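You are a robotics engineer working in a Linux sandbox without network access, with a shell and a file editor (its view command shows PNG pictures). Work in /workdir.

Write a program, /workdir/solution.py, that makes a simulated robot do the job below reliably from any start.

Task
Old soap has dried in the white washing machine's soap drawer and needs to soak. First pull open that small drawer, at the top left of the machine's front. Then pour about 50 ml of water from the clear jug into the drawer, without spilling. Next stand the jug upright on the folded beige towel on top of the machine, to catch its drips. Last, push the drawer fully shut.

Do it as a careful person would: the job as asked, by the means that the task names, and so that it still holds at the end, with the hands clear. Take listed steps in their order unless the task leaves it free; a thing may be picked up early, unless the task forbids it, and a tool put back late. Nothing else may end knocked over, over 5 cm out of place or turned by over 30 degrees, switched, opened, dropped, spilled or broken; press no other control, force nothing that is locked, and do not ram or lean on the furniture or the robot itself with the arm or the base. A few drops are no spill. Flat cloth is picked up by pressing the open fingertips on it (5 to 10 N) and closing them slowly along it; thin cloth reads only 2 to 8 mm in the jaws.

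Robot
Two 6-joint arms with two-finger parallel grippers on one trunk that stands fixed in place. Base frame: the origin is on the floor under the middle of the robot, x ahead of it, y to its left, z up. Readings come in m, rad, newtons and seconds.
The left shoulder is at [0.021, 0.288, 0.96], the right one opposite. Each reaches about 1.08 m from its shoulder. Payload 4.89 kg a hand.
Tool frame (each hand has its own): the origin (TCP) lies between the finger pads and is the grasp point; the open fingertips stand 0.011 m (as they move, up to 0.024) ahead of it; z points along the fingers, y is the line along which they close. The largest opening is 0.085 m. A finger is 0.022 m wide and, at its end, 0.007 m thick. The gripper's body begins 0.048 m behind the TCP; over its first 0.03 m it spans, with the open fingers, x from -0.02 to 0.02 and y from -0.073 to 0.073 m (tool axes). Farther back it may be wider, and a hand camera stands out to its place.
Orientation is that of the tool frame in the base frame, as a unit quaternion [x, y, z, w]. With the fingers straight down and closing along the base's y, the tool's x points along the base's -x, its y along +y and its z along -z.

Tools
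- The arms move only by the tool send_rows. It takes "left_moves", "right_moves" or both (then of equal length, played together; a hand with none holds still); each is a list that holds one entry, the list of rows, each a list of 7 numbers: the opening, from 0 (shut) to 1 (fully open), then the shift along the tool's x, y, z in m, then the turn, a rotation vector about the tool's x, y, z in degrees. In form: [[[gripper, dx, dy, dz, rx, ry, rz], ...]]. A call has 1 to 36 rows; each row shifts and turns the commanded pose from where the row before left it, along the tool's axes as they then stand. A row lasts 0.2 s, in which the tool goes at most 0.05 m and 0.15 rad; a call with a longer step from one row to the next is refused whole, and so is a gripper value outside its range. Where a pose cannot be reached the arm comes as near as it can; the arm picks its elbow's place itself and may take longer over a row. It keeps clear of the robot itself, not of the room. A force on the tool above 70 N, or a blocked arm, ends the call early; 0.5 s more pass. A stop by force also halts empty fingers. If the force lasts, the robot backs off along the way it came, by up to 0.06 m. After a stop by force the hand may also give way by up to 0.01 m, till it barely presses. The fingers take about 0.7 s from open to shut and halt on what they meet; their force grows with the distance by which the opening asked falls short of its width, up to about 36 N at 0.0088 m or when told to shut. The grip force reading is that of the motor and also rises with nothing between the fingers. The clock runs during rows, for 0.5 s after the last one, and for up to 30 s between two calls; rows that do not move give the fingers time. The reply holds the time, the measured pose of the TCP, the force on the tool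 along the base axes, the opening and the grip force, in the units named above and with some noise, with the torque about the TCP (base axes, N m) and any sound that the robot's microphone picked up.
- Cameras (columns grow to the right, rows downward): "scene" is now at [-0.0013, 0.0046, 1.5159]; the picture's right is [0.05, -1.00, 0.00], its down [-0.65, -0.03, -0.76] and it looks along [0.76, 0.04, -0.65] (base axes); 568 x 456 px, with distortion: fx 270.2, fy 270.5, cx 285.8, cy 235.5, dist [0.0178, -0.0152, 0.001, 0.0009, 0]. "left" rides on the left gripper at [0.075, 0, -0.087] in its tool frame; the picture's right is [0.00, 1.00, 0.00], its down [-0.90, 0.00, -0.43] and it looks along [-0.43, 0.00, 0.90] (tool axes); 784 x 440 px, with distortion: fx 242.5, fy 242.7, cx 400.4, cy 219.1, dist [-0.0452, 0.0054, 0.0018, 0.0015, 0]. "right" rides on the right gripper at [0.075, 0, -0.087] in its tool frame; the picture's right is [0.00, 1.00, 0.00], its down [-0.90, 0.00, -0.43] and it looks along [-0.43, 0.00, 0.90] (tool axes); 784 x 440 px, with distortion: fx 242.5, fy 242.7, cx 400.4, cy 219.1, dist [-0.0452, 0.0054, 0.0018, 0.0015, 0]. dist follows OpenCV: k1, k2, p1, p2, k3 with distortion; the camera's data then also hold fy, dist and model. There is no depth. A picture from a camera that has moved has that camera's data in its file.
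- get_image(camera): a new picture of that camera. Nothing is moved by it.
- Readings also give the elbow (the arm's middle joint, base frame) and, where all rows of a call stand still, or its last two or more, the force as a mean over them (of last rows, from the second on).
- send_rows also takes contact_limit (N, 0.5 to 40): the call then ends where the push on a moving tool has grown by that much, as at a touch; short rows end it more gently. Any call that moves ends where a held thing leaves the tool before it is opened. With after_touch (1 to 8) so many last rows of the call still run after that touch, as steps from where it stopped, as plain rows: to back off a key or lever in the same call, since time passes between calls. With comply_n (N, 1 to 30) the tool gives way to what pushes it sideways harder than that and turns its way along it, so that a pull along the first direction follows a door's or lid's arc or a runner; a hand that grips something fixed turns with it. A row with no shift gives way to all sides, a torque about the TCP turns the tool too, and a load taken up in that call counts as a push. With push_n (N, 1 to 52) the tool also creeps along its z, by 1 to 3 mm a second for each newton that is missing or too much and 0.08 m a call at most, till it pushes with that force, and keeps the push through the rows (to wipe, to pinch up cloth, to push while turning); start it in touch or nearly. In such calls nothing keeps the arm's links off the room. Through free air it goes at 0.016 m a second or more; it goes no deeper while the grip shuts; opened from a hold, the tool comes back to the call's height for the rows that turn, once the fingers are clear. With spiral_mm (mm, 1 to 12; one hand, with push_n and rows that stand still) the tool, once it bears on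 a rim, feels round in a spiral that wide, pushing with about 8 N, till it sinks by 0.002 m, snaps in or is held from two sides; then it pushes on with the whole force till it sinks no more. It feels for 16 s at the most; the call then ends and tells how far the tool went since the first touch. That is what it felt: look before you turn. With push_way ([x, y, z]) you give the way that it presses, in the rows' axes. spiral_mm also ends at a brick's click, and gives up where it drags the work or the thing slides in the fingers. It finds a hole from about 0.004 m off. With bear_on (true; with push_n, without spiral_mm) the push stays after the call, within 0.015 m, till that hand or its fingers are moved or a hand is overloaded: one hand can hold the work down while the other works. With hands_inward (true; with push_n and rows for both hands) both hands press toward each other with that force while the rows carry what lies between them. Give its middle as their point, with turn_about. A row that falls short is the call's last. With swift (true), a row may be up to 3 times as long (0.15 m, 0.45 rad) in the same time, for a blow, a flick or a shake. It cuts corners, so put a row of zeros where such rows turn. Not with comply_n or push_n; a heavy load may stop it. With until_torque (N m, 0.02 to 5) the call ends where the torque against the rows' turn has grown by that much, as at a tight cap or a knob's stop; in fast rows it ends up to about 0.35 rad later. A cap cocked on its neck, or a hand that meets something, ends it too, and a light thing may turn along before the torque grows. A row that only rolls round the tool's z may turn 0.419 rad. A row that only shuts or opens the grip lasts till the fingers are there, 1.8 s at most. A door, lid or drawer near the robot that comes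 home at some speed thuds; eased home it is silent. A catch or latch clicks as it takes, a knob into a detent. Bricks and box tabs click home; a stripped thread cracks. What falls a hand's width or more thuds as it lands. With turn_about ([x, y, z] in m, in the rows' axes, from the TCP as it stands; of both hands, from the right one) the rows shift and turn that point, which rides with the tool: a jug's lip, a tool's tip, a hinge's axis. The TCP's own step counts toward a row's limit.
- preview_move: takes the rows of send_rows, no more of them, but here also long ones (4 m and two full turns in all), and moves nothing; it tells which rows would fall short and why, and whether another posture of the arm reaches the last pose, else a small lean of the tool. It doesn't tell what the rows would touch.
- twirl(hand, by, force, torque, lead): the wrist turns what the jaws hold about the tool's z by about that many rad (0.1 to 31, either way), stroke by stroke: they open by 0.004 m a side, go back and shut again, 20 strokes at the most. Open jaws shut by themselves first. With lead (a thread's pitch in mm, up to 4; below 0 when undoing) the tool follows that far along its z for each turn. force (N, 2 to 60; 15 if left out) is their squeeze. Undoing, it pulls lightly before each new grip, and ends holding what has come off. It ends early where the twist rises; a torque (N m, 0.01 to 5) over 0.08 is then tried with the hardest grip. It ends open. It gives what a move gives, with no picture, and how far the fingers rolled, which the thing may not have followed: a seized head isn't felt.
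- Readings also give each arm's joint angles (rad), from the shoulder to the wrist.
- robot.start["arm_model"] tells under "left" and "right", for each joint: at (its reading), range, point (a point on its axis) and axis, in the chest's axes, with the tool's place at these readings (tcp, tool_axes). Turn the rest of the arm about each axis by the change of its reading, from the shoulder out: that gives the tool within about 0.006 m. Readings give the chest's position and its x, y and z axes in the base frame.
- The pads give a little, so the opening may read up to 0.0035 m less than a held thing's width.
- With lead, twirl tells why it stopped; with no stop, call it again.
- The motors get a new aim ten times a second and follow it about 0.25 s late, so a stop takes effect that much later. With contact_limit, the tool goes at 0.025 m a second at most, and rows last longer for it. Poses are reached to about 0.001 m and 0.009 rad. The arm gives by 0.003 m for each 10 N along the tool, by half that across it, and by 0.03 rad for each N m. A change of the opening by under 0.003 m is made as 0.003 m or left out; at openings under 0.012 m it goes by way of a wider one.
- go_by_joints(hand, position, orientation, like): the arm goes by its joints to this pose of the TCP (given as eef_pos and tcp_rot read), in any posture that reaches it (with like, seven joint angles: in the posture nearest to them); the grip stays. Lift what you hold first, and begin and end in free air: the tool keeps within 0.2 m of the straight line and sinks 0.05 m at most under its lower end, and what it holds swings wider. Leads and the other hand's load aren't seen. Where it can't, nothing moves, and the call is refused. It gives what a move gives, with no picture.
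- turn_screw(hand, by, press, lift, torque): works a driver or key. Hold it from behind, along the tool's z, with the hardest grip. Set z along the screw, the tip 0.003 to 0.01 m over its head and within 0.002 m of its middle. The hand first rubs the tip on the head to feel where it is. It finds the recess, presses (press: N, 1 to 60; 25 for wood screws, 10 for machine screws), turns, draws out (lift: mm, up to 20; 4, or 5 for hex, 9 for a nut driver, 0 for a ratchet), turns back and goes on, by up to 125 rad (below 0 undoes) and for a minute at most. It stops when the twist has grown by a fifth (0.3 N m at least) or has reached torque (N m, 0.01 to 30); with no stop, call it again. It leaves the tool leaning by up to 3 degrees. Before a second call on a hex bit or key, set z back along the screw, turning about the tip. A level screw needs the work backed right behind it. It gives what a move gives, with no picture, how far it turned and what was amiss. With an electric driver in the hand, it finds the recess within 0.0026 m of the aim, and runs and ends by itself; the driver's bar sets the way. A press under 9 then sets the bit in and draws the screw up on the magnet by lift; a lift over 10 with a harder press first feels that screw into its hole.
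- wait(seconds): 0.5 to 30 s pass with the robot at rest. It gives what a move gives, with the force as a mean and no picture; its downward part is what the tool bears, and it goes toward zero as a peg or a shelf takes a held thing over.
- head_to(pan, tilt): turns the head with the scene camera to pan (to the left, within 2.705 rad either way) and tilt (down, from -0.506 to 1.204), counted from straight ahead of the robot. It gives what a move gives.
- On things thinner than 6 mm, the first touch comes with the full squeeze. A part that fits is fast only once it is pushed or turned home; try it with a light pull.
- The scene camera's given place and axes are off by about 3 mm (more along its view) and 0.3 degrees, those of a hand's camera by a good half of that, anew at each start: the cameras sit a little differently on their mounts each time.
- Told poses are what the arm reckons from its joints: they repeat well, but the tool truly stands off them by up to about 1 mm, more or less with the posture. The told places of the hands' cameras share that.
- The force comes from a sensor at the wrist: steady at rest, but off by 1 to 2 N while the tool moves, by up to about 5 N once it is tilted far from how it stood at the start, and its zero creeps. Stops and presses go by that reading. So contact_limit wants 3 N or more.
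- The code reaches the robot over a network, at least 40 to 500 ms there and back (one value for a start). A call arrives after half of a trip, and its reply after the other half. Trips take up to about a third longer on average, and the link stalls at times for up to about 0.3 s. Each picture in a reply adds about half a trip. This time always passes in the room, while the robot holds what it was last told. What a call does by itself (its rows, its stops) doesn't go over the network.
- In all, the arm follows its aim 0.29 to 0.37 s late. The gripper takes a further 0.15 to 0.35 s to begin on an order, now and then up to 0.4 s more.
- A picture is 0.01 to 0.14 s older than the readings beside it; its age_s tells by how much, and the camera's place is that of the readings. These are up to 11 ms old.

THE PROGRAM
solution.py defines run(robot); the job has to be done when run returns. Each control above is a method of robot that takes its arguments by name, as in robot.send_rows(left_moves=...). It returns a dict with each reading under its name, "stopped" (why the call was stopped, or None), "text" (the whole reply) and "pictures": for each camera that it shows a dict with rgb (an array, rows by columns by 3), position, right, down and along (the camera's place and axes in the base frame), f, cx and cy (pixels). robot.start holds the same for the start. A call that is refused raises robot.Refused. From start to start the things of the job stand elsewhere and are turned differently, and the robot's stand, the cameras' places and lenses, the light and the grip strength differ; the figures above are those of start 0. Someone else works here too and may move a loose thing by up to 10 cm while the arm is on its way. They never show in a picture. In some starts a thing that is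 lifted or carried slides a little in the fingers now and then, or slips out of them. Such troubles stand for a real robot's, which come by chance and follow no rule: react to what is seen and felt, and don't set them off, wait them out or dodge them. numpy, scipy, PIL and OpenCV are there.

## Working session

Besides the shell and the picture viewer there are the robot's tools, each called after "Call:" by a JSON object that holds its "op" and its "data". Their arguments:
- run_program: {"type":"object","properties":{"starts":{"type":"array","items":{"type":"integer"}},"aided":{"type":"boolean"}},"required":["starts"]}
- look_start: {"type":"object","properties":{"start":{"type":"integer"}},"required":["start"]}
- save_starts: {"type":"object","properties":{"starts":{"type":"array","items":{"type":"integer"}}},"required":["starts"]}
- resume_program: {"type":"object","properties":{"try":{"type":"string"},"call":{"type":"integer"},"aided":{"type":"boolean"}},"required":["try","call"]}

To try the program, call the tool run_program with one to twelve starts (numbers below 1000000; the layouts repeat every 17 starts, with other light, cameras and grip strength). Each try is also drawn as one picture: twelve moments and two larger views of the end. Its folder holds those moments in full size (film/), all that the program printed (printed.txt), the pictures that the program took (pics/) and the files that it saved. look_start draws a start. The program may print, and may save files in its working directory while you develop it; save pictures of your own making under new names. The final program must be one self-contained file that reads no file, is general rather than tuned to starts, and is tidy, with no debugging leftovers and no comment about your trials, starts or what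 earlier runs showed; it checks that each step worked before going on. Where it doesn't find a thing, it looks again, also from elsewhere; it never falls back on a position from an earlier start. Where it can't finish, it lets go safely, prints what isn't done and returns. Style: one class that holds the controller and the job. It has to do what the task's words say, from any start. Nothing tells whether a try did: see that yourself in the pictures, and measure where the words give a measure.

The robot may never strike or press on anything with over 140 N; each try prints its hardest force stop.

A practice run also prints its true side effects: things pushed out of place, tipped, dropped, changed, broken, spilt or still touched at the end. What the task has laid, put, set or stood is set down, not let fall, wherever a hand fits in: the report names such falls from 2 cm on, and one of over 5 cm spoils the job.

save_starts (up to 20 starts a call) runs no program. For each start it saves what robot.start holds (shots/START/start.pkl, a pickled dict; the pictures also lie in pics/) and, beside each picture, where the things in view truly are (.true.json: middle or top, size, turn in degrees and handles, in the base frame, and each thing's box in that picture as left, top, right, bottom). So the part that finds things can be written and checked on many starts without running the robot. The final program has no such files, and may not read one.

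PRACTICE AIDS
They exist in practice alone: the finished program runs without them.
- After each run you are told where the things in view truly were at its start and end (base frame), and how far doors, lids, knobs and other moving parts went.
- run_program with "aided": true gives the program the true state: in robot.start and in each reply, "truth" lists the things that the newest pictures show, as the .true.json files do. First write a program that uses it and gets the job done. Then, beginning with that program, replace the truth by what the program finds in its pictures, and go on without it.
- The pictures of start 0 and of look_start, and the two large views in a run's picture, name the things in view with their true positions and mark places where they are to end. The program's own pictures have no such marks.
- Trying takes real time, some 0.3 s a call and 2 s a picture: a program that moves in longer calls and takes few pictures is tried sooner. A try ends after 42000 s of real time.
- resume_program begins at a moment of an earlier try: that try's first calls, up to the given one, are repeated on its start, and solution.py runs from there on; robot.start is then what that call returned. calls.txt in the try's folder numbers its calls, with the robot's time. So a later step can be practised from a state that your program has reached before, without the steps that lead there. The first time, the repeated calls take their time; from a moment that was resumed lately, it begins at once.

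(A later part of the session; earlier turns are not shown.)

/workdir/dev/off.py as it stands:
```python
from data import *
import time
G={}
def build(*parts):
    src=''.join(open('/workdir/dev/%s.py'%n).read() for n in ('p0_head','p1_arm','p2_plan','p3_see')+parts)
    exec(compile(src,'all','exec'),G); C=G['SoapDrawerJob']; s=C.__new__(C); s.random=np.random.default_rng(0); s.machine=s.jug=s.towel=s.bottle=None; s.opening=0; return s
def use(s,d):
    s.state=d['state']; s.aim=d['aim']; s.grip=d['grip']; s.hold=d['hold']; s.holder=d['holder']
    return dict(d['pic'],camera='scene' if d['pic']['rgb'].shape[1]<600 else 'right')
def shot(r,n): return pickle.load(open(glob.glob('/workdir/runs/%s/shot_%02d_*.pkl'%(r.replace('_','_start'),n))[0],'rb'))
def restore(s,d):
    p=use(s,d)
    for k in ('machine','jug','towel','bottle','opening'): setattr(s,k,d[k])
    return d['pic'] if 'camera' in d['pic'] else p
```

```bash
cd /workdir && cat dev/p2_plan.py dev/p3_see.py
```

```text
    # ---- Planning the jug's way ----

    @staticmethod
    def pinch(angle, side, lean):
        """Tool pose in the jug's frame that pinches the wall under the rim, angle degrees off the handle."""
        height = np.interp(lean, [24, 34], [0.137, 0.144])
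        return (turn(2, np.radians(angle)) @ shift(PINCH_RADIUS, 0, height) @ turn(1, FLARE)
                @ turn(2, -side * np.pi / 2) @ pointing(90 - lean))

    def pouring(self, hold, swing, tilt, gap=WIDE_GAP):
        """Poses of the jug tilted by these degrees over the wide compartment, this gap above the drawer's side."""
        slant = np.radians(np.maximum(tilt, 40)) + FLARE
        low = TRAY_RIM + (gap + (TRAY_SIDE - LIP[1]) * np.cos(slant)) / np.sin(slant)
        lip = shift(LIP[0], LIP[1] - (LIP[1] + 0.06) * 2 * smooth((44 - tilt) / 88),
                    low + (1.03 - low) * smooth((54 - tilt) / 46))
        return (self.machine @ lip @ turn(2, np.radians(90 + swing)) @ turn(1, -np.radians(tilt))
                @ shift(RIM_RADIUS, 0, -JUG_HEIGHT) @ turn(2, -np.arctan2(hold[1, 3], hold[0, 3])))

    def best_swing(self, hold):
        """The pouring direction, in degrees off square to the drawer, and the leeway it leaves."""
        swings = np.array([0, -10, 10, -20, 20])
        tilts = np.array([0, 15, 30, 40, 50, 60, 68, 76])
        poses = np.array([self.pouring(hold, swing, tilts, NARROW_GAP) for swing in swings]) @ hold
        room = np.minimum(self.leeway("right", poses, hold, ("drawer",)).min(1),
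                          3 * self.leeway("right", poses, hold).min(1))
        best = np.argmax(np.minimum(room, 0.018) - 1e-4 * np.abs(swings))
        return swings[best], room[best]

    def landings(self, hand, hold, start, spots):
        """Upright poses of the jug just over these spots that the hand reaches, the handiest first.

        The left hand only passes the jug on, so it does not leave the handle pointing away from the robot.
        """
        turns = np.radians(np.arange(-180, 180, 15))
        poses = (shift(spots)[:, None] @ turn(2, heading(start) + turns)).reshape(-1, 4, 4)
        tools = shift(0, 0, LIFT) @ poses @ hold
        room = np.minimum(self.leeway(hand, tools, hold),
                          self.leeway(hand, poses @ hold @ shift(0, 0, -0.07), skip=("jug",), grip=0.45))
        merit = np.minimum(room, 0.02) - 0.002 * np.tile(np.abs(turns), len(spots))
        merit -= 0.1 * norm(poses[:, :3, 3] - spots[0], axis=1)
        merit -= 0.02 * (hand == "left") * np.maximum(np.cos(heading(poses) + 0.35), 0.5)
        return [shift(0, 0, LIFT) @ poses[i] for i in np.argsort(-merit) if room[i] > 0.008]

    def landing_route(self, hand, hold, start, spots):
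        for goal in self.landings(hand, hold, start, spots)[:6]:
            poses = self.carry_route(hand, hold, start, goal)
            if poses is not None:
                return poses
        return None

    def towel_spots(self):
        return self.towel[:3, 3] + [[0, 0, TOWEL_TOP - TOP], [-0.012, -0.008, TOWEL_TOP - TOP]]

    def near_spots(self):
        """Free places at the front of the machine's top."""
        spots = apply(self.machine, grid([0.1, 0.14], [-0.06, -0.02, -0.1, 0.02, -0.15, -0.2], [TOP]))
        room = self.distance(spots + 0.03 * Z, ("machine", "drawer", "dial", "jug"))
        return spots[room > min(0.08, room.max() - 0.01)]

    def pinches(self, hand, widest):
        """Pinches on the standing jug that this hand reaches, the handiest first."""
        angles = [way * angle for way in (1, -1) for angle in range(40, widest + 1, 10)]
        choices = grid(angles, [1, -1], [8, 14, 24] if widest < 180 else [4, 14, 24, 34])
        holds = self.pinch(*choices.T)
        tools = self.jug @ holds
        stages = np.array([tools @ shift(0, 0, -0.07), tools, shift(0, 0, 0.03) @ tools])
        room = self.leeway(hand, stages, skip=("jug",), grip=0.45).min(0)
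        facing = heading(self.jug) + np.radians(choices[:, 0]) - heading(self.machine)
        merit = (np.minimum(room, 0.035) - 4e-5 * (choices[:, 2] - 14) ** 2 - 1e-4 * np.abs(np.abs(choices[:, 0]) - 65)
                 - 0.004 * np.abs(wrapped(facing - np.pi / 2)) + 0.004 * choices[:, 1])
        return [holds[i] for i in np.argsort(-merit) if room[i] > 0.008]

    def plan_pinch(self, to_pour):
        """A pinch with which the right hand can do the rest of the job, or None."""
        lifted = shift(0, 0, LIFT) @ self.jug
        for hold in self.pinches("right", 120 if to_pour else 180):
            start = lifted
            if to_pour:
                swing, room = self.best_swing(hold)
                start = self.pouring(hold, swing, 0)
                if room < 0.012 or self.carry_route("right", hold, lifted, start) is None:
                    continue
            if self.landing_route("right", hold, start, self.towel_spots()) is not None:
                return hold
        return None

    def plan_fetch(self):
        """A hand and a pinch that bring the jug to the front of the machine."""
        for hand in SIDE:
            for hold in self.pinches(hand, 180)[:12]:
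                if self.landing_route(hand, hold, shift(0, 0, LIFT) @ self.jug, self.near_spots()) is not None:
                    return hand, hold
        raise RuntimeError("neither hand reaches the jug")

    @staticmethod
    def volume(level, tilt=0.0):
        """Millilitres in the jug tilted by these degrees when the water reaches this high on its low side."""
        heights = np.linspace(FLOOR, level, 401)
        heights = (heights[1:] + heights[:-1]) / 2
        radii = radius_at(heights) - WALL
        depths = (level - heights) / np.tan(np.radians(tilt) + 1e-9) - FLARE * (level - heights)
        wetted = np.arccos(np.clip(1 - depths / radii, -1, 1))
        return 1e6 * (level - FLOOR) * np.mean(radii ** 2 * (wetted - np.sin(2 * wetted) / 2))

    def brimming_tilt(self, millilitres):
        tilts = np.arange(85, 19, -1)
        return np.interp(millilitres, [self.volume(JUG_HEIGHT, tilt) for tilt in tilts], tilts)

    def tilt_for(self, before, after):
        """The tilt at which one brief tip takes the jug from before to after millilitres.

        The flow grows with the square of the tilt past brimming, so a tip adds OUTFLOW to the inverse of that excess.
        """
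        drop = max(self.brimming_tilt(after) - self.brimming_tilt(before), 0)
        return self.brimming_tilt(after) + (np.sqrt(drop * (drop + 4 / OUTFLOW)) - drop) / 2

    # ---- Reading pictures ----

    def look(self, camera):
        return dict(self.robot.get_image(camera=camera)["pictures"][camera], camera=camera)

    @staticmethod
    def viewpoint(target, distance, slope, bearing):
        """Tool pose whose camera looks down at the target by slope degrees, clear of the fingers."""
        return (shift(target) @ pointing(slope, bearing) @ shift(0, 0, -distance)
                @ turn(1, np.radians(7)) @ shift(-HAND_CAMERA))

    def look_at(self, hand, target, bearing):
        """A hand camera's picture of the target from about this bearing."""
        choices = grid([0.26, 0.32, 0.39, 0.47], [60, 50, 40], bearing + np.array([0, -15, 15]))
        poses = np.array([self.viewpoint(target, *choice) for choice in choices])
        clear = np.flatnonzero(self.leeway(hand, poses, grip=1.0) > 0.025)
        if not len(clear):
            return None
        self.grip[hand] = 1.0
        self.travel(hand, poses[clear[0]])
        return self.look(hand)

    @staticmethod
    def project(picture, points):
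        """Pixels of the points, as complex numbers: column + i row."""
        axes = np.transpose([picture["right"], picture["down"], picture["along"]])
        local = (points - np.asarray(picture["position"])) @ axes
        spot = (local[..., 0] + 1j * local[..., 1]) / np.maximum(local[..., 2], 1e-3)
        k1, k2, p1, p2, k3 = picture["dist"]
        square = np.minimum(spot.real ** 2 + spot.imag ** 2, 5)
        spot = (spot * (1 + square * (k1 + square * (k2 + square * k3)) + 2 * (p2 * spot.real + p1 * spot.imag))
                + square * (p2 + 1j * p1))
        return picture["f"] * spot.real + picture["cx"] - 0.5 + 1j * (picture["fy"] * spot.imag + picture["cy"] - 0.5)

    @staticmethod
    def sample(image, pixels):
        flat = np.pad(pixels.ravel(), (0, -pixels.size % 1024)).astype(np.complex64)
        values = cv2.remap(image, flat.view(np.float32).reshape(-1, 1024, 2), None, cv2.INTER_LINEAR)
        return values.reshape(-1, *image.shape[2:])[:pixels.size].reshape(pixels.shape + image.shape[2:])

    @staticmethod
    def fingers(picture):
        """Where a hand camera's own dark fingers hide the view."""
        dark = (cv2.GaussianBlur(picture["rgb"].max(2), (0, 0), 1.5) < 45).astype(np.uint8)
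        dark[:int(picture["cy"]) + 12] = 0
        return (cv2.dilate(dark, np.ones((7, 7), np.uint8)) > 0) & (picture["camera"] in SIDE)

    def slopes(self, picture, blur, mix=(0.6, 0.3, 0.1)):
        """The gradient of a mix of the colours, scaled so that faint and strong edges count alike."""
        light = np.log(picture["rgb"].astype(np.float32) + 12) @ np.float32(mix)
        light = cv2.GaussianBlur(light, (0, 0), blur) - 0.8 * cv2.GaussianBlur(light, (0, 0), 4 * blur)
        slopes = np.dstack([cv2.Sobel(light, cv2.CV_32F, 1, 0), cv2.Sobel(light, cv2.CV_32F, 0, 1)]) * blur / 8
        slopes /= np.sqrt(cv2.GaussianBlur((slopes ** 2).sum(2), (0, 0), 3 * blur) + 0.004 ** 2)[..., None]
        slopes[self.fingers(picture)] = 0
        return slopes

    def grain(self, picture, blur):
        """The run of fine edges whichever side is brighter: their gradient with its angle doubled."""
        slopes = self.slopes(picture, 1.0).view(np.complex64)
        return cv2.GaussianBlur((slopes ** 2 / (np.abs(slopes) + 1e-6)).view(np.float32), (0, 0), blur)

    def traced(self, picture, field, path):
        pixels = self.project(picture, path)
        steps = np.diff(pixels)
        values = self.sample(field, pixels[..., 1:] - steps / 2).view(np.complex64)[..., 0]
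        return values, steps / (np.abs(steps) + 1e-9)

    def across(self, picture, slopes, path):
        """For each step of the path, how clearly the picture is brighter on its left."""
        values, steps = self.traced(picture, slopes, path)
        return (values.conj() * steps).imag

    def along(self, picture, grain, path):
        """For each step of the path, how clearly an edge runs along it."""
        values, steps = self.traced(picture, grain, path)
        return -(values.conj() * steps ** 2).real

    def climb(self, score, guess, spread, rounds=10, count=150):
        """The parameters near the guess with the highest score, by the cross-entropy method."""
        mean, cover = np.array(guess, float), np.diag(np.square(spread))
        for _ in range(rounds):
            tries = self.random.multivariate_normal(mean, cover, count)
            tries[0] = mean
            best = tries[np.argsort(-score(tries))[:count // 10]]
            cover = 0.2 * cover + 0.8 * (best - mean).T @ (best - mean) / len(best)
            mean = best.mean(0)
        return mean, score(mean[None])[0]

    def silhouette(self, picture, points):
        pixels = self.project(picture, points)
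        corners = np.clip(np.stack([pixels.real, pixels.imag], -1), -3000, 3000)
        mask = np.zeros(picture["rgb"].shape[:2], np.uint8)
        return cv2.fillConvexPoly(mask, cv2.convexHull((corners * 8).astype(np.int32)), 1, shift=3)

    def tints(self, picture):
        """How much redder and bluer than the machine's top each pixel is, and whether an arm or the jug hides it."""
        hidden = self.fingers(picture)
        if picture["camera"] == "scene":
            ball = np.vstack([np.roll(ring(0.9, 0, 8), axis, 1) for axis in range(3)])
            for hand in SIDE:
                for centre, radius in zip(*self.balls(hand, self.aim[hand], self.grip[hand])):
                    if np.dot(centre - picture["position"], picture["along"]) > 0.1:
                        hidden |= self.silhouette(picture, centre + radius * ball) > 0
        jug = self.held_jug() if self.holder else self.jug
        if jug is not None:
            for part in (self.jug_points()[:-12], grid([0.05, 0.1], [-0.008, 0.008], [0.04, 0.145])):
                hidden |= self.silhouette(picture, apply(jug, part)) > 0
        rgb = cv2.GaussianBlur(picture["rgb"].astype(np.float32), (0, 0), 1)
        tints = np.log((rgb[..., ::2] + 8) / (rgb[..., 1:2] + 8))
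        glare = rgb.max(2) > 249
        top = self.silhouette(picture, apply(self.machine, grid([0.03, 0.56], [-0.48, 0.1], [TOP - 0.1, TOP]))) > 0
        tints -= np.median(tints[top & ~hidden & ~glare], 0)
        tints[glare & (tints[..., 1] > -0.05) | (rgb.max(2) < 35)] = 0
        return tints[..., 0], tints[..., 1], hidden

    def cover(self, picture, signs, shape, poses):
        """For each pose, the evidence that the shape's silhouette covers, in square metres."""
        pixel = np.dot(poses[:, :3, 3].mean(0) - picture["position"], picture["along"]) / picture["f"]
        counts = [np.vdot(signs, self.silhouette(picture, points)) for points in apply(poses, shape)]
        return pixel ** 2 * np.array(counts)

    def spot(self, picture, signs, shape):
        """The place on the machine's top where the inside of the shape shows the most evidence, or None."""
        poses = self.machine @ shift(grid(np.arange(0.06, 0.54, 0.01), np.arange(-0.52, 0.1, 0.01), [TOP]))
        inside = np.vstack([shape.mean(0) + (shape - shape.mean(0)) * part for part in (0.3, 0.6, 0.9)])
        scores = self.sample(signs, self.project(picture, apply(poses, inside))).mean(1)
        return poses[scores.argmax()] if scores.max() > 0.15 else None

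    # ---- Seeing the machine, the towel and the bottle ----

    def machine_score(self, picture, blur):
        front, left, right, back, low = 0.0265, 0.109, -0.487, 0.575, 0.03
        paths = [outline([(front, left, TOP), (front, left, low), (front, right, low), (front, right, TOP),
                          (back, right, TOP), (back, left, TOP), (front, left, TOP), (front, right, TOP)], 0.04),
                 outline([(0.021, -0.314, 0.816), (0.021, -0.462, 0.816), (0.021, -0.462, 0.786),
                          (0.021, -0.314, 0.786), (0.021, -0.314, 0.816)], 0.02)]
        slopes = self.slopes(picture, blur)
        return lambda places: np.hstack([self.across(picture, slopes, apply(planar(places), path))
                                         for path in paths]).mean(1)

    def find_machine(self):
        places = grid(np.arange(0.4, 0.95, 0.02), np.arange(-0.3, 0.45, 0.02), np.radians(np.arange(-21, 22, 3)))
        for pan, tilt in ((-0.08, 0.75), (0.2, 0.85), (-0.35, 0.85)):
            self.state = self.robot.head_to(pan=pan, tilt=tilt)
            picture = self.look("scene")
            guess = places[np.argmax(self.machine_score(picture, 3)(places))]
            place, score = self.climb(self.machine_score(picture, 1.5), guess, [0.012, 0.012, 0.03])
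            if score > 1.0:
                self.machine = planar(place)
                return
        raise RuntimeError("the washing machine is not in sight")

    def refine_machine(self, picture):
        place = [*self.machine[:2, 3], heading(self.machine)]
        for blur, spread in ((3, 0.008), (1.2, 0.002)):
            place, score = self.climb(self.machine_score(picture, blur), place, [spread, spread, 2 * spread])
        if score < 0.8:
            raise RuntimeError("the machine's front does not look as expected from close by")
        self.machine = planar(place)

    def seen_opening(self, picture):
        """How far the drawer stands out, by the bright top of its front; too little to show that counts as shut."""
        paths = [outline([(0.023, -0.105, 0.822), (0.041, -0.105, 0.822), (0.041, 0.105, 0.822),
                          (0.023, 0.105, 0.822), (0.023, 0.105, 0.735)], 0.005),
                 outline([(0.075, 0.082, 0.814), (0.047, 0.082, 0.814)], 0.005)]
        openings, slopes = np.arange(0.03, 0.205, 0.001), self.slopes(picture, 2)
        scores = np.hstack([self.across(picture, slopes, apply(self.machine @ shift(-openings, 0, 0), path))
                            for path in paths]).mean(1)
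        return openings[scores.argmax()] if scores.max() > 0.8 else 0.0

    def locate(self, pictures, colour, shape, last, turns):
        """The pose of a thing of this colour and shape on the top, sought near its last one, or None."""
        evidence = [np.clip(colour(red, blue), hidden - 1.0, 1).astype(np.float32)
                    for red, blue, hidden in map(self.tints, pictures)]
        guess = self.spot(pictures[0], evidence[0], shape) if last is None else last
        if guess is None:
            return None

        def score(places):
            return (sum(self.cover(picture, signs, shape, guess @ planar(places))
                        for picture, signs in zip(pictures, evidence)) - 0.02 * norm(places * [1, 1, 0.02], axis=1))

        fits = []
        for angles in turns:
            places = grid(*[np.linspace(-0.08, 0.08, 5)] * 2, np.radians(angles))
            fits.append(self.climb(score, places[np.argmax(score(places))], [0.02, 0.02, 0.03 * len(angles)], 7, 60))
        place, area = max(fits, key=lambda fit: fit[1])
        return guess @ planar(place) if area > 0.004 else None

    def see_bottle(self, pictures):
        shape = np.vstack([grid([-0.04, 0.04], [-0.076, 0.076], [0, 0.19]), grid([0], [-0.025, 0.03], [0.28])])
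        seen = self.locate(pictures, lambda red, blue: np.maximum(10 * np.minimum(blue, 2 * red) - 1, -0.4),
                           shape, self.bottle, [[0]])
        self.bottle = self.bottle if seen is None else seen

    def see_towel(self, pictures):
        shape = np.vstack([grid([-x, x], [-0.082, 0.082], [z])
                           for x, z in ((0.1, 0), (0.112, 0.02), (0.085, 0.045), (0.03, 0.054))])
        seen = self.locate(pictures, lambda red, blue: np.minimum(0.5 * red - blue - 0.065, blue + 0.26) / 0.03,
                           shape, self.towel, [range(-36, 37, 18), range(54, 127, 18)])
        self.towel = self.towel if seen is None else seen
        return seen is not None

    # ---- Seeing the jug ----

    def standing(self, poses):
        """The poses made upright and put on what lies under them, the towel or the machine's top."""
        local = np.abs((inv(self.towel) @ poses)[..., :2, 3])
        height = np.where(np.all(local < [0.11, 0.08], -1), TOWEL_PRESSED, TOP)
        return shift(poses[..., 0, 3], poses[..., 1, 3], height) @ turn(2, heading(poses))

    def glimpse_jug(self, picture):
        """Roughly where the jug stands, by the tint of its water, or None."""
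        red, blue, hidden = self.tints(picture)
        signs = np.where(hidden, 0, np.clip(np.minimum(-red - 0.02, blue + 0.08) / 0.04, -1, 1)).astype(np.float32)
        return self.spot(picture, signs, np.vstack([ring(0.06, height, 8)[1:] for height in (0, 0.04, 0.08, 0.16)]))

    @staticmethod
    def jug_outline(picture, poses):
        """Paths of the rim's two edges, the wall's outer and inner outlines and the near side of the foot."""
        eye = apply(inv(poses), [picture["position"]])[..., 0, :]
        facing = np.arctan2(eye[..., 1], eye[..., 0])[..., None]
        spread = np.arccos(np.minimum(radius_at(eye[..., 2]) / norm(eye[..., :2], axis=-1), 1))[..., None]
        nearness = RIM_RADIUS / norm(eye - JUG_HEIGHT * Z, axis=-1)[..., None]
        around = np.linspace(-np.pi, np.pi, 51)
        paths = [polar(FOOT_RADIUS, facing + spread * np.linspace(-1, 1, 15), 0.002)]
        for inset, heights in ((0, np.linspace(0.01, JUG_HEIGHT, 19)), (WALL, np.linspace(0.08, JUG_HEIGHT, 10))):
            paths += [polar(radius_at(heights) - inset, facing + way * spread, heights) for way in (1, -1)]
            paths.append(polar(RIM_RADIUS - inset, facing + around - nearness * np.sin(around), JUG_HEIGHT))
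        return [apply(poses, path) for path in paths]

    @staticmethod
    def handle_outline(picture, poses):
        bends = np.array([[0.057, 0, 0.039], [0.0895, 0, 0.05], [0.093, 0, 0.134], [0.057, 0, 0.143]])
        paths = []
        for start, end, count in zip(bends, bends[1:], (6, 13, 6)):
            core = apply(poses, start + (end - start) * np.linspace(0.1, 0.9, count)[:, None])
            aside = np.cross(core - picture["position"], core[..., -1:, :] - core[..., :1, :])
            paths += [core + radius * aside / norm(aside, axis=-1, keepdims=True) for radius in (0.0051, -0.0051)]
        return paths

    @staticmethod
    def water_line(poses, level):
        """Path along which water that stands this high on the jug's axis meets the wall."""
        angles, up = np.linspace(0, 2 * np.pi, 61), poses[..., 2, :3, None]
        rise = (up[..., 0, :] * np.cos(angles) + up[..., 1, :] * np.sin(angles)) / up[..., 2, :]
        heights = (np.asarray(level)[..., None] - (FOOT_RADIUS - WALL) * rise) / (1 + FLARE * rise)
        return apply(poses, polar(radius_at(heights) - 0.8 * WALL, angles, heights))

    def match(self, picture, grain, paths):
        return np.concatenate([self.along(picture, grain, path) for path in paths], -1).mean(-1)

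    def fit_jug(self, picture, guess, reach):
        """The upright jug within reach of the guess that fits the picture best, and how well."""
        steps = np.arange(-reach, reach + 1e-3, 0.004)
        poses = self.standing(shift(grid(steps, steps, [0])) @ guess)
        scores = self.match(picture, self.grain(picture, 2.5), self.jug_outline(picture, poses))
        grains, fits = [self.grain(picture, blur) for blur in (1.5, 0.5)], []
        for pose in poses[np.argsort(-scores)[:4]]:
            offset = np.zeros(3)
            for grain, spread in zip(grains, (0.003, 0.0007)):
                offset, score = self.climb(
                    lambda offsets: self.match(picture, grain, self.jug_outline(picture, shift(offsets) @ pose)),
                    offset, [spread] * 3, 7, 100)
            fits.append((shift(offset) @ pose, score))
        return max(fits, key=lambda fit: fit[1])

    def fit_handle(self, pictures, poses):
        """The bearing of the handle, from pictures and the jug's place in each."""
        turns, scores = np.radians(np.arange(0, 360, 2)), 0
        for picture, pose in zip(pictures, poses):
            paths = self.handle_outline(picture, shift(pose[:3, 3]) @ turn(2, turns))
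            scores += self.match(picture, self.grain(picture, 1), paths)
        return turns[np.argmax(scores)]

    def fit_hold(self, picture, upright=True):
        """The pose of the jug in the hand, how well it fits and, if it is upright, the level of its water."""
        pivot = turn(2, np.arctan2(self.hold[1, 3], self.hold[0, 3])) @ shift(PINCH_RADIUS, 0, self.hold[2, 3])
        pinched, levels = self.held_jug() @ pivot, np.arange(0.035, 0.115, 0.0005)
        grains = [self.grain(picture, blur) for blur in (2, 1.1, 0.5)]
        fine = self.slopes(picture, 1.5)
        broad = self.slopes(picture, 2.5) + self.slopes(picture, 2.5, (1.3, -0.8, -0.5))

        def posed(slides):
            return pinched @ turn(0, slides[..., 3]) @ turn(1, slides[..., 4]) @ shift(slides[..., :3]) @ inv(pivot)

        def score(slides, grain):
            poses = posed(slides)
            water = -self.across(picture, fine, self.water_line(poses, slides[:, 5])).mean(1) if upright else 0.6
            edge_on = np.maximum(JUG_HEIGHT + 0.009 - apply(inv(poses), [picture["position"]])[:, 0, 2], 0)
            return (0.72 * self.match(picture, grain, self.jug_outline(picture, poses)) + 0.2 * water
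                    - 30 * edge_on - 0.25 * norm(slides[:, 3:5], axis=1))

        far = grid([0], [-0.003, 0, 0.003], np.arange(-0.03, 0.007, 0.003),
                   np.radians(np.arange(-12, 13, 2)), np.radians(np.arange(-8, 5, 2)), [0])
        far = far[np.argsort(-self.match(picture, grains[0], self.jug_outline(picture, posed(far))))[:4]]
        spread, fits = np.array([0.001, 0.0015, 0.0015, 0.015, 0.01, 0.002]), []
        for slide in [np.zeros(6), *far, *self.random.normal(0, 1.5 * spread, (6 if upright else 2, 6))]:
            slide[5] = levels[np.argmin(self.across(picture, broad, self.water_line(posed(slide), levels)).mean(1))]
            for grain, part in zip(grains, (1, 0.4, 0.2)):
                slide, fit = self.climb(lambda slides: score(slides, grain), slide, part * spread, 6, 100)
            fits.append((slide, fit))
        best, _ = max(fits, key=lambda fit: fit[1])
        slide, fit = self.climb(lambda slides: score(slides, grains[-1]), best, 0.2 * spread, 15)
        return posed(slide), fit, slide[5]
```

```bash
cd /workdir && cp solution.py dev/final_c.py && python3 -c "import solution" && awk 'length>120' solution.py | wc -l
```

```text
0
```

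Call:
{"op": "run_program", "data": {"starts": [64,65,66,67,68,79]}}

```text
start 64: the program ran to its end; ended at 198 s after 100 calls; force stops 0; side effects: none; picture: runs/028_start64/film.png
truly, at the start (base frame, m): washing machine soap drawer middle [0.715, 0.084, 0.77], slid to 0.0 (shut 0.0, open 0.2); water jug middle [0.737, 0.13, 0.93], turned 15.0 degrees; folded hand towel middle [0.815, -0.165, 0.878], turned -104.0 degrees
truly, at the end (base frame, m): washing machine soap drawer middle [0.715, 0.084, 0.77], slid to 0.0 (shut 0.0, open 0.2); water jug middle [0.8, -0.154, 0.974], turned -22.0 degrees; folded hand towel middle [0.815, -0.165, 0.872], turned -104.0 degrees; microwave power dial middle [0.503, 0.668, 1.045], turned to 180.0 degrees (shut 0.0, open 180.0); microwave door middle [0.274, 0.698, 0.992], turned to 0.0 degrees (shut 0.0, open 100.0); microwave timer dial middle [0.503, 0.668, 0.948], turned to -0.0 degrees (shut 0.0, open 300.0); aired towel middle [0.748, 0.683, 1.188], its own corners [[0.749, 0.549, 1.076], [0.761, 0.812, 1.079], [0.751, 0.807, 1.081], [0.743, 0.555, 1.084]], 7% lying open
truly, parts that move: washing machine soap drawer slides from 0 (shut) to 200 (open) mm: 0 at the start, 0 to 180.7 on the way, 0 at the end; microwave power dial turns from 0 (shut) to 180 (open) degrees: 180 at the start, 180 to 180 on the way, 180 at the end; microwave door turns from 0 (shut) to 100 (open) degrees: 0 at the start, 0 to 0 on the way, 0 at the end; microwave timer dial turns from 0 (shut) to 300 (open) degrees: -0 at the start, -0 to -0 on the way, -0 at the end; washing machine power button slides from 0 (shut) to 2 (open) mm: -0 at the start, -0 to -0 on the way, -0 at the end; washing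 machine start button slides from 0 (shut) to 2 (open) mm: -0 at the start, -0 to -0 on the way, -0 at the end; washing machine program dial turns from 0 (shut) to 315 (open) degrees: -0 at the start, -0 to -0 on the way, -0 at the end; washing machine door turns from 0 (shut) to 130 (open) degrees: 0 at the start, 0 to 0 on the way, 0 at the end
Poured about 49 ml.

start 65: the program ran to its end; ended at 190 s after 99 calls; force stops 0; side effects: none; picture: runs/028_start65/film.png
truly, at the start (base frame, m): washing machine soap drawer middle [0.726, 0.156, 0.77], slid to 0.0 (shut 0.0, open 0.2); water jug middle [0.74, 0.142, 0.93], turned -167.0 degrees; folded hand towel middle [0.805, -0.083, 0.878], turned -172.0 degrees; washing machine program dial middle [0.643, -0.029, 0.776], turned to -0.0 degrees (shut 0.0, open 315.0); washing machine power button middle [0.659, -0.184, 0.76], slid to -0.0 (shut 0.0, open 0.002)
truly, at the end (base frame, m): washing machine soap drawer middle [0.726, 0.156, 0.77], slid to 0.0 (shut 0.0, open 0.2); water jug middle [0.808, -0.067, 0.975], turned -137.0 degrees; folded hand towel middle [0.805, -0.083, 0.872], turned -172.0 degrees; microwave power dial middle [0.478, 0.725, 1.045], turned to 180.0 degrees (shut 0.0, open 180.0); microwave door middle [0.247, 0.741, 0.992], turned to 0.0 degrees (shut 0.0, open 100.0); microwave timer dial middle [0.478, 0.725, 0.948], turned to -0.0 degrees (shut 0.0, open 300.0); aired towel middle [0.721, 0.756, 1.188], its own corners [[0.73, 0.623, 1.076], [0.726, 0.885, 1.079], [0.716, 0.88, 1.081], [0.724, 0.628, 1.084]], 7% lying open
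truly, parts that move: washing machine soap drawer slides from 0 (shut) to 200 (open) mm: 0 at the start, 0 to 181 on the way, 0 at the end; washing machine program dial turns from 0 (shut) to 315 (open) degrees: -0 at the start, -0 to -0 on the way, -0 at the end; washing machine power button slides from 0 (shut) to 2 (open) mm: -0 at the start, -0 to -0 on the way, -0 at the end; microwave power dial turns from 0 (shut) to 180 (open) degrees: 180 at the start, 180 to 180 on the way, 180 at the end; microwave door turns from 0 (shut) to 100 (open) degrees: 0 at the start, 0 to 0 on the way, 0 at the end; microwave timer dial turns from 0 (shut) to 300 (open) degrees: -0 at the start, -0 to -0 on the way, -0 at the end; washing machine start button slides from 0 (shut) to 2 (open) mm: -0 at the start, -0 to -0 on the way, -0 at the end; washing machine door turns from 0 (shut) to 130 (open) degrees: 0 at the start, 0 to 0 on the way, 0 at the end
Poured about 54 ml.

start 66: the program ran to its end; ended at 225 s after 118 calls; force stops 0; side effects: spilled 6 ml or g; something was spilt; picture: runs/028_start66/film.png
truly, at the start (base frame, m): washing machine soap drawer middle [0.673, 0.181, 0.77], slid to 0.0 (shut 0.0, open 0.2); water jug middle [0.775, 0.051, 0.93], turned -146.0 degrees; folded hand towel middle [0.75, -0.169, 0.878], turned -177.0 degrees
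truly, at the end (base frame, m): washing machine soap drawer middle [0.673, 0.181, 0.77], slid to 0.0 (shut 0.0, open 0.2); water jug middle [0.765, -0.158, 0.976], turned -154.0 degrees; folded hand towel middle [0.75, -0.169, 0.873], turned -177.0 degrees; microwave power dial middle [0.422, 0.749, 1.045], turned to 180.0 degrees (shut 0.0, open 180.0); microwave timer dial middle [0.422, 0.749, 0.948], turned to -0.0 degrees (shut 0.0, open 300.0); aired towel middle [0.666, 0.782, 1.188], its own corners [[0.675, 0.648, 1.076], [0.669, 0.911, 1.079], [0.659, 0.905, 1.081], [0.669, 0.654, 1.084]], 7% lying open; microwave door middle [0.191, 0.764, 0.992], turned to 0.0 degrees (shut 0.0, open 100.0)
truly, parts that move: washing machine soap drawer slides from 0 (shut) to 200 (open) mm: 0 at the start, 0 to 181.2 on the way, 0 at the end; microwave power dial turns from 0 (shut) to 180 (open) degrees: 180 at the start, 180 to 180 on the way, 180 at the end; microwave timer dial turns from 0 (shut) to 300 (open) degrees: -0 at the start, -0 to -0 on the way, -0 at the end; microwave door turns from 0 (shut) to 100 (open) degrees: 0 at the start, 0 to 0 on the way, 0 at the end; washing machine start button slides from 0 (shut) to 2 (open) mm: -0 at the start, -0 to -0 on the way, -0 at the end; washing machine program dial turns from 0 (shut) to 315 (open) degrees: -0 at the start, -0 to -0 on the way, -0 at the end; tumble dryer water tank slides from 0 (shut) to 200 (open) mm: 0 at the start, 0 to 0 on the way, 0 at the end; washing machine power button slides from 0 (shut) to 2 (open) mm: -0 at the start, -0 to -0 on the way, -0 at the end
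Poured about 72 ml.

start 67: the program ran to its end; ended at 199 s after 101 calls; force stops 0; side effects: none; picture: runs/028_start67/film.png
truly, at the start (base frame, m): washing machine soap drawer middle [0.726, 0.157, 0.77], slid to 0.0 (shut 0.0, open 0.2); water jug middle [0.814, 0.149, 0.93], turned 43.0 degrees; folded hand towel middle [0.81, -0.144, 0.878], turned 122.0 degrees
truly, at the end (base frame, m): washing machine soap drawer middle [0.726, 0.157, 0.77], slid to 0.0 (shut 0.0, open 0.2); water jug middle [0.789, -0.148, 0.976], turned 2.0 degrees; folded hand towel middle [0.81, -0.144, 0.873], turned 122.0 degrees; microwave power dial middle [0.46, 0.718, 1.045], turned to 180.0 degrees (shut 0.0, open 180.0); microwave door middle [0.229, 0.727, 0.992], turned to 0.0 degrees (shut 0.0, open 100.0); microwave timer dial middle [0.46, 0.718, 0.948], turned to -0.0 degrees (shut 0.0, open 300.0); aired towel middle [0.703, 0.756, 1.188], its own corners [[0.715, 0.623, 1.076], [0.703, 0.886, 1.079], [0.693, 0.88, 1.081], [0.709, 0.629, 1.084]], 7% lying open
truly, parts that move: washing machine soap drawer slides from 0 (shut) to 200 (open) mm: 0 at the start, 0 to 181.2 on the way, 0 at the end; microwave power dial turns from 0 (shut) to 180 (open) degrees: 180 at the start, 180 to 180 on the way, 180 at the end; microwave door turns from 0 (shut) to 100 (open) degrees: 0 at the start, 0 to 0 on the way, 0 at the end; microwave timer dial turns from 0 (shut) to 300 (open) degrees: -0 at the start, -0 to -0 on the way, -0 at the end; washing machine power button slides from 0 (shut) to 2 (open) mm: -0 at the start, -0 to -0 on the way, -0 at the end; washing machine program dial turns from 0 (shut) to 315 (open) degrees: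 -0 at the start, -0 to -0 on the way, -0 at the end; washing machine door turns from 0 (shut) to 130 (open) degrees: 0 at the start, 0 to 0 on the way, 0 at the end; washing machine start button slides from 0 (shut) to 2 (open) mm: -0 at the start, -0 to -0 on the way, -0 at the end
Poured about 55 ml.

start 68: the program ran to its end; ended at 201 s after 100 calls; force stops 0; side effects: none; picture: runs/028_start68/film.png
truly, at the start (base frame, m): washing machine soap drawer middle [0.687, 0.063, 0.77], slid to 0.0 (shut 0.0, open 0.2); water jug middle [0.739, 0.032, 0.93], turned -85.0 degrees; folded hand towel middle [0.75, -0.25, 0.878], turned -150.0 degrees; microwave power dial middle [0.517, 0.66, 1.045], turned to 180.0 degrees (shut 0.0, open 180.0); washing machine power button middle [0.575, -0.265, 0.76], slid to -0.0 (shut 0.0, open 0.002)
truly, at the end (base frame, m): washing machine soap drawer middle [0.687, 0.063, 0.77], slid to 0.0 (shut 0.0, open 0.2); water jug middle [0.774, -0.245, 0.974], turned -154.0 degrees; folded hand towel middle [0.75, -0.25, 0.872], turned -150.0 degrees; microwave power dial middle [0.517, 0.66, 1.045], turned to 180.0 degrees (shut 0.0, open 180.0); microwave door middle [0.291, 0.707, 0.992], turned to 0.0 degrees (shut 0.0, open 100.0); microwave timer dial middle [0.517, 0.66, 0.948], turned to -0.0 degrees (shut 0.0, open 300.0); aired towel middle [0.763, 0.658, 1.188], its own corners [[0.753, 0.525, 1.076], [0.784, 0.786, 1.079], [0.774, 0.781, 1.081], [0.748, 0.531, 1.084]], 7% lying open
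truly, parts that move: washing machine soap drawer slides from 0 (shut) to 200 (open) mm: 0 at the start, 0 to 180.9 on the way, 0 at the end; microwave power dial turns from 0 (shut) to 180 (open) degrees: 180 at the start, 180 to 180 on the way, 180 at the end; washing machine power button slides from 0 (shut) to 2 (open) mm: -0 at the start, -0 to -0 on the way, -0 at the end; microwave door turns from 0 (shut) to 100 (open) degrees: 0 at the start, 0 to 0 on the way, 0 at the end; microwave timer dial turns from 0 (shut) to 300 (open) degrees: -0 at the start, -0 to -0 on the way, -0 at the end; washing machine start button slides from 0 (shut) to 2 (open) mm: -0 at the start, -0 to -0 on the way, -0 at the end; washing machine program dial turns from 0 (shut) to 315 (open) degrees: -0 at the start, -0 to -0 on the way, -0 at the end; washing machine door turns from 0 (shut) to 130 (open) degrees: 0 at the start, 0 to 0 on the way, 0 at the end
Poured about 51 ml.

start 79: the program ran to its end; ended at 196 s after 101 calls; force stops 0; side effects: none; picture: runs/028_start79/film.png
truly, at the start (base frame, m): washing machine soap drawer middle [0.734, 0.032, 0.77], slid to 0.0 (shut 0.0, open 0.2); water jug middle [0.834, 0.076, 0.93], turned 2.0 degrees; folded hand towel middle [0.748, -0.3, 0.878], turned 83.0 degrees
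truly, at the end (base frame, m): washing machine soap drawer middle [0.734, 0.032, 0.77], slid to 0.0 (shut 0.0, open 0.2); water jug middle [0.726, -0.293, 0.974], turned -16.0 degrees; folded hand towel middle [0.748, -0.3, 0.872], turned 83.0 degrees; microwave door middle [0.335, 0.675, 0.992], turned to 0.0 degrees (shut 0.0, open 100.0); microwave power dial middle [0.562, 0.629, 1.045], turned to 180.0 degrees (shut 0.0, open 180.0); microwave timer dial middle [0.562, 0.629, 0.948], turned to -0.0 degrees (shut 0.0, open 300.0)
truly, parts that move: washing machine soap drawer slides from 0 (shut) to 200 (open) mm: 0 at the start, 0 to 180.6 on the way, 0 at the end; microwave door turns from 0 (shut) to 100 (open) degrees: 0 at the start, 0 to 0 on the way, 0 at the end; microwave power dial turns from 0 (shut) to 180 (open) degrees: 180 at the start, 180 to 180 on the way, 180 at the end; microwave timer dial turns from 0 (shut) to 300 (open) degrees: -0 at the start, -0 to -0 on the way, -0 at the end; washing machine program dial turns from 0 (shut) to 315 (open) degrees: -0 at the start, -0 to -0 on the way, -0 at the end; washing machine power button slides from 0 (shut) to 2 (open) mm: -0 at the start, -0 to -0 on the way, -0 at the end; washing machine door turns from 0 (shut) to 130 (open) degrees: 0 at the start, 0 to 0 on the way, 0 at the end; washing machine start button slides from 0 (shut) to 2 (open) mm: -0 at the start, -0 to -0 on the way, -0 at the end
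Poured about 46 ml.
```

```bash
cd /workdir && cat runs/028_start66/printed.txt; cat runs/028_start66/calls.txt | sed -n '36,120p' | paste - - - ; ls runs/028_start66/pics | grep png | tr '\n' ' '; ls runs/028_start66/film; cat dev/rp.py; cat dev/rp3.py
```

```text
Poured about 72 ml.
36 60.1 s send_rows	37 60.1 s get_image	38 61.2 s send_rows
39 62.3 s wait	40 64.6 s send_rows	41 66.0 s send_rows
42 67.1 s wait	43 67.2 s get_image	44 72.1 s send_rows
45 76.3 s send_rows	46 81.1 s send_rows	47 82.2 s wait
48 82.2 s get_image	49 84.1 s wait	50 84.2 s get_image
51 86.1 s wait	52 86.2 s get_image	53 88.1 s wait
54 88.1 s get_image	55 92.1 s send_rows	56 95.4 s send_rows
57 99.1 s send_rows	58 99.2 s get_image	59 101.7 s send_rows
60 106.1 s send_rows	61 110.2 s send_rows	62 111.3 s wait
63 112.3 s wait	64 112.4 s get_image	65 114.4 s wait
66 114.4 s get_image	67 116.5 s wait	68 116.5 s get_image
69 119.0 s send_rows	70 120.0 s wait	71 120.1 s get_image
72 124.2 s send_rows	73 127.7 s send_rows	74 131.4 s send_rows
75 131.5 s get_image	76 134.0 s send_rows	77 138.5 s send_rows
78 142.8 s send_rows	79 143.8 s wait	80 144.9 s wait
81 144.9 s get_image	82 147.1 s wait	83 147.1 s get_image
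84 149.1 s wait	85 149.2 s get_image	86 154.5 s send_rows
87 158.8 s send_rows	88 163.6 s send_rows	89 167.9 s send_rows
90 172.8 s send_rows	91 173.8 s wait	92 173.9 s get_image
93 175.0 s get_image	94 176.4 s wait	95 178.5 s send_rows
96 179.5 s wait	97 180.4 s send_rows	98 181.4 s wait
99 184.1 s send_rows	100 185.6 s send_rows	101 187.9 s send_rows
102 188.0 s get_image	103 190.5 s send_rows	104 190.6 s get_image
105 194.8 s send_rows	106 194.9 s get_image	107 198.5 s send_rows
108 201.8 s send_rows	109 203.5 s send_rows	110 207.5 s send_rows
111 211.8 s send_rows	112 215.3 s send_rows	113 216.3 s send_rows
114 217.6 s send_rows	115 219.3 s send_rows	116 219.4 s get_image
117 222.3 s send_rows	118 225.2 s send_rows	
000_left.png 000_right.png 000_scene.png 005_scene.png 006_scene.png 010_right.png 012_right.png 026_right.png 036_right.png 038_right.png 041_right.png 043_right.png 047_right.png 054_right.png 061_right.png 063_right.png 066_right.png 068_right.png 074_right.png 082_right.png 084_right.png 086_right.png 090_right.png 095_right.png 102_right.png 105_right.png 107_right.png 116_right.png 117_scene.png 127_right.png 129_right.png 131_scene.png 143_right.png 00_0s.png
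01_7s.png
02_24s.png
03_42s.png
04_60s.png
05_81s.png
06_92s.png
07_112s.png
08_139s.png
09_168s.png
10_195s.png
11_225s.png
from off import *
import json
s=build('p5_job'); globals().update({k:G[k] for k in ('outline','apply','shift','turn','inv','norm','heading','ring','LIFT','TOP','HAND_CAMERA')})
def pic(f):
    p=json.load(open(f[:-4]+'.json')); p['rgb']=cv2.imread(f)[...,::-1].copy(); p['camera']=f[:-4].split('_')[-1]; p['n']=int(f.split('/')[-1][:3])
    for k in ('position','right','down','along'): p[k]=np.array(p[k])
    return p
def tool(p):
    a=np.arctan2(0.43,0.90); C=np.array([[0,1,0],[-np.cos(a),0,-np.sin(a)],[-np.sin(a),0,np.cos(a)]]).T
    R=np.array([p['right'],p['down'],p['along']]).T@C.T; u,_,v=np.linalg.svd(R); T=np.eye(4); T[:3,:3]=u@v; T[:3,3]=p['position']-T[:3,:3]@HAND_CAMERA; return T
def pics(r): return [pic(f) for f in sorted(glob.glob('/workdir/runs/%s/pics/*.png'%r.replace('_','_start')))][3:]
def dec(h):
    piv=turn(2,np.arctan2(h[1,3],h[0,3])); T=inv(piv)@h; up=inv(T)[:3,2]; side=np.sign(T[0,1])
    return 'lean %5.1f sag %5.2f z %5.1f r %.1f'%(np.degrees(np.arctan2(-up[0],-up[2])),side*np.degrees(np.arcsin(up[1])),h[2,3]*1e3,norm(h[:2,3])*1e3)
levels=np.arange(0.035,0.115,0.0001)
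def stand(p,guess):
    pose,sc=s.fit_jug(p,guess,0.06)
    w=s.across(p,s.slopes(p,1.0)+s.slopes(p,1.5,(1.3,-0.8,-0.5)),s.water_line(pose,levels)).mean(1); lv=levels[w.argmin()]
    return pose,sc,lv
if __name__=='__main__':
    P=pics('024_53'); N={p['n']:p for p in P}; s.towel=shift(0.793,-0.41,TOP); ims=[]
    for n in (38,41,43,47):
        pose,sc,lv=stand(N[n],shift(0.78,-0.16,TOP)); print(n,pose[:3,3],'%.2f %.0f'%(sc,s.volume(lv)))
    s.holder='right'; s.hold=inv(shift(0,0,LIFT)@s.standing(pose))@tool(N[54])
    for p in P:
        if 54<=p['n']<=152:
            s.aim={'right':tool(p)}; up=s.held_jug()[2,2]>0.9; want=np.degrees(np.arccos(s.held_jug()[2,2]))
            pose,sc,lv=s.fit_hold(p,up); s.hold=inv(pose)@s.aim['right']
            print(p['n'],'score %.2f'%sc,'%.0f ml'%s.volume(lv) if up else 'pause ','tilt %.1f (%.1f)'%(np.degrees(np.arccos(pose[2,2])),want),dec(s.hold))
            if p['n'] in (69,75,87,93,105,113,130,142):
                c=proj(p,apply(pose,[[0,0,0.12]]))[0]; im,o=zoom(p,c,160,150,1.5)
                for path in s.jug_outline(p,pose): draw(im,p,path,col=(255,0,0),k=1.5,o=o,dots=True)
                if up: draw(im,p,s.water_line(pose,lv)[::2],col=(0,0,255),k=1.5,o=o,dots=True)
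                ims.append(cv2.copyMakeBorder(im,0,450-im.shape[0],0,480-im.shape[1],0))
    for n in (163,165):
        pose,sc,lv=stand(N[n],shift(0.793,-0.41,TOP)); print(n,pose[:3,3],'%.2f %.0f'%(sc,s.volume(lv)))
    save('/tmp/z.png',ims,4)
from rp import *
planar=G['planar']
run,m,jug,yaw,full=eval(sys.argv[1]); last=int(sys.argv[2])
P=[p for p in pics(run) if p['camera']=='right']; s.towel=shift(0.793,-0.41,TOP)
s.machine=planar(np.array([m[0],m[1],np.radians(m[2])])); s.refine_machine(P[0])
s.machine=s.machine@shift((inv(s.machine)@shift(m[0],m[1],0))[0,3],0,0)
pose,sc,lv=stand(P[7],shift(*jug,TOP))
s.holder='right'; s.hold=inv(shift(0,0,LIFT)@shift(s.standing(pose)[:3,3])@turn(2,np.radians(yaw)))@tool(P[8])
for p in P[8:]:
    if p['n']>last: break
    s.aim={'right':tool(p),'left':s.rest_pose('left')}; up=s.held_jug()[2,2]>0.9; pose,sc,lv=s.fit_hold(p,up); s.hold=inv(pose)@s.aim['right']; print(p['n'],'%.2f %.0f'%(sc,s.volume(lv)),up,dec(s.hold),s.sag())
src=open('w_log.py').read(); src=src[:src.index('def run(robot):')]+f'''
def run(robot):
    d=Dev(robot); d.holder="right"; d.grip["right"]=0; d.opening=0.18; d.peak_sag=-np.inf
    d.machine=np.array({s.machine.tolist()})
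    d.hold=np.array({s.hold.tolist()})
    d.full,d.peak_sag={full}
    d.pour()
'''
open('w_exp3.py','w').write(src)
```

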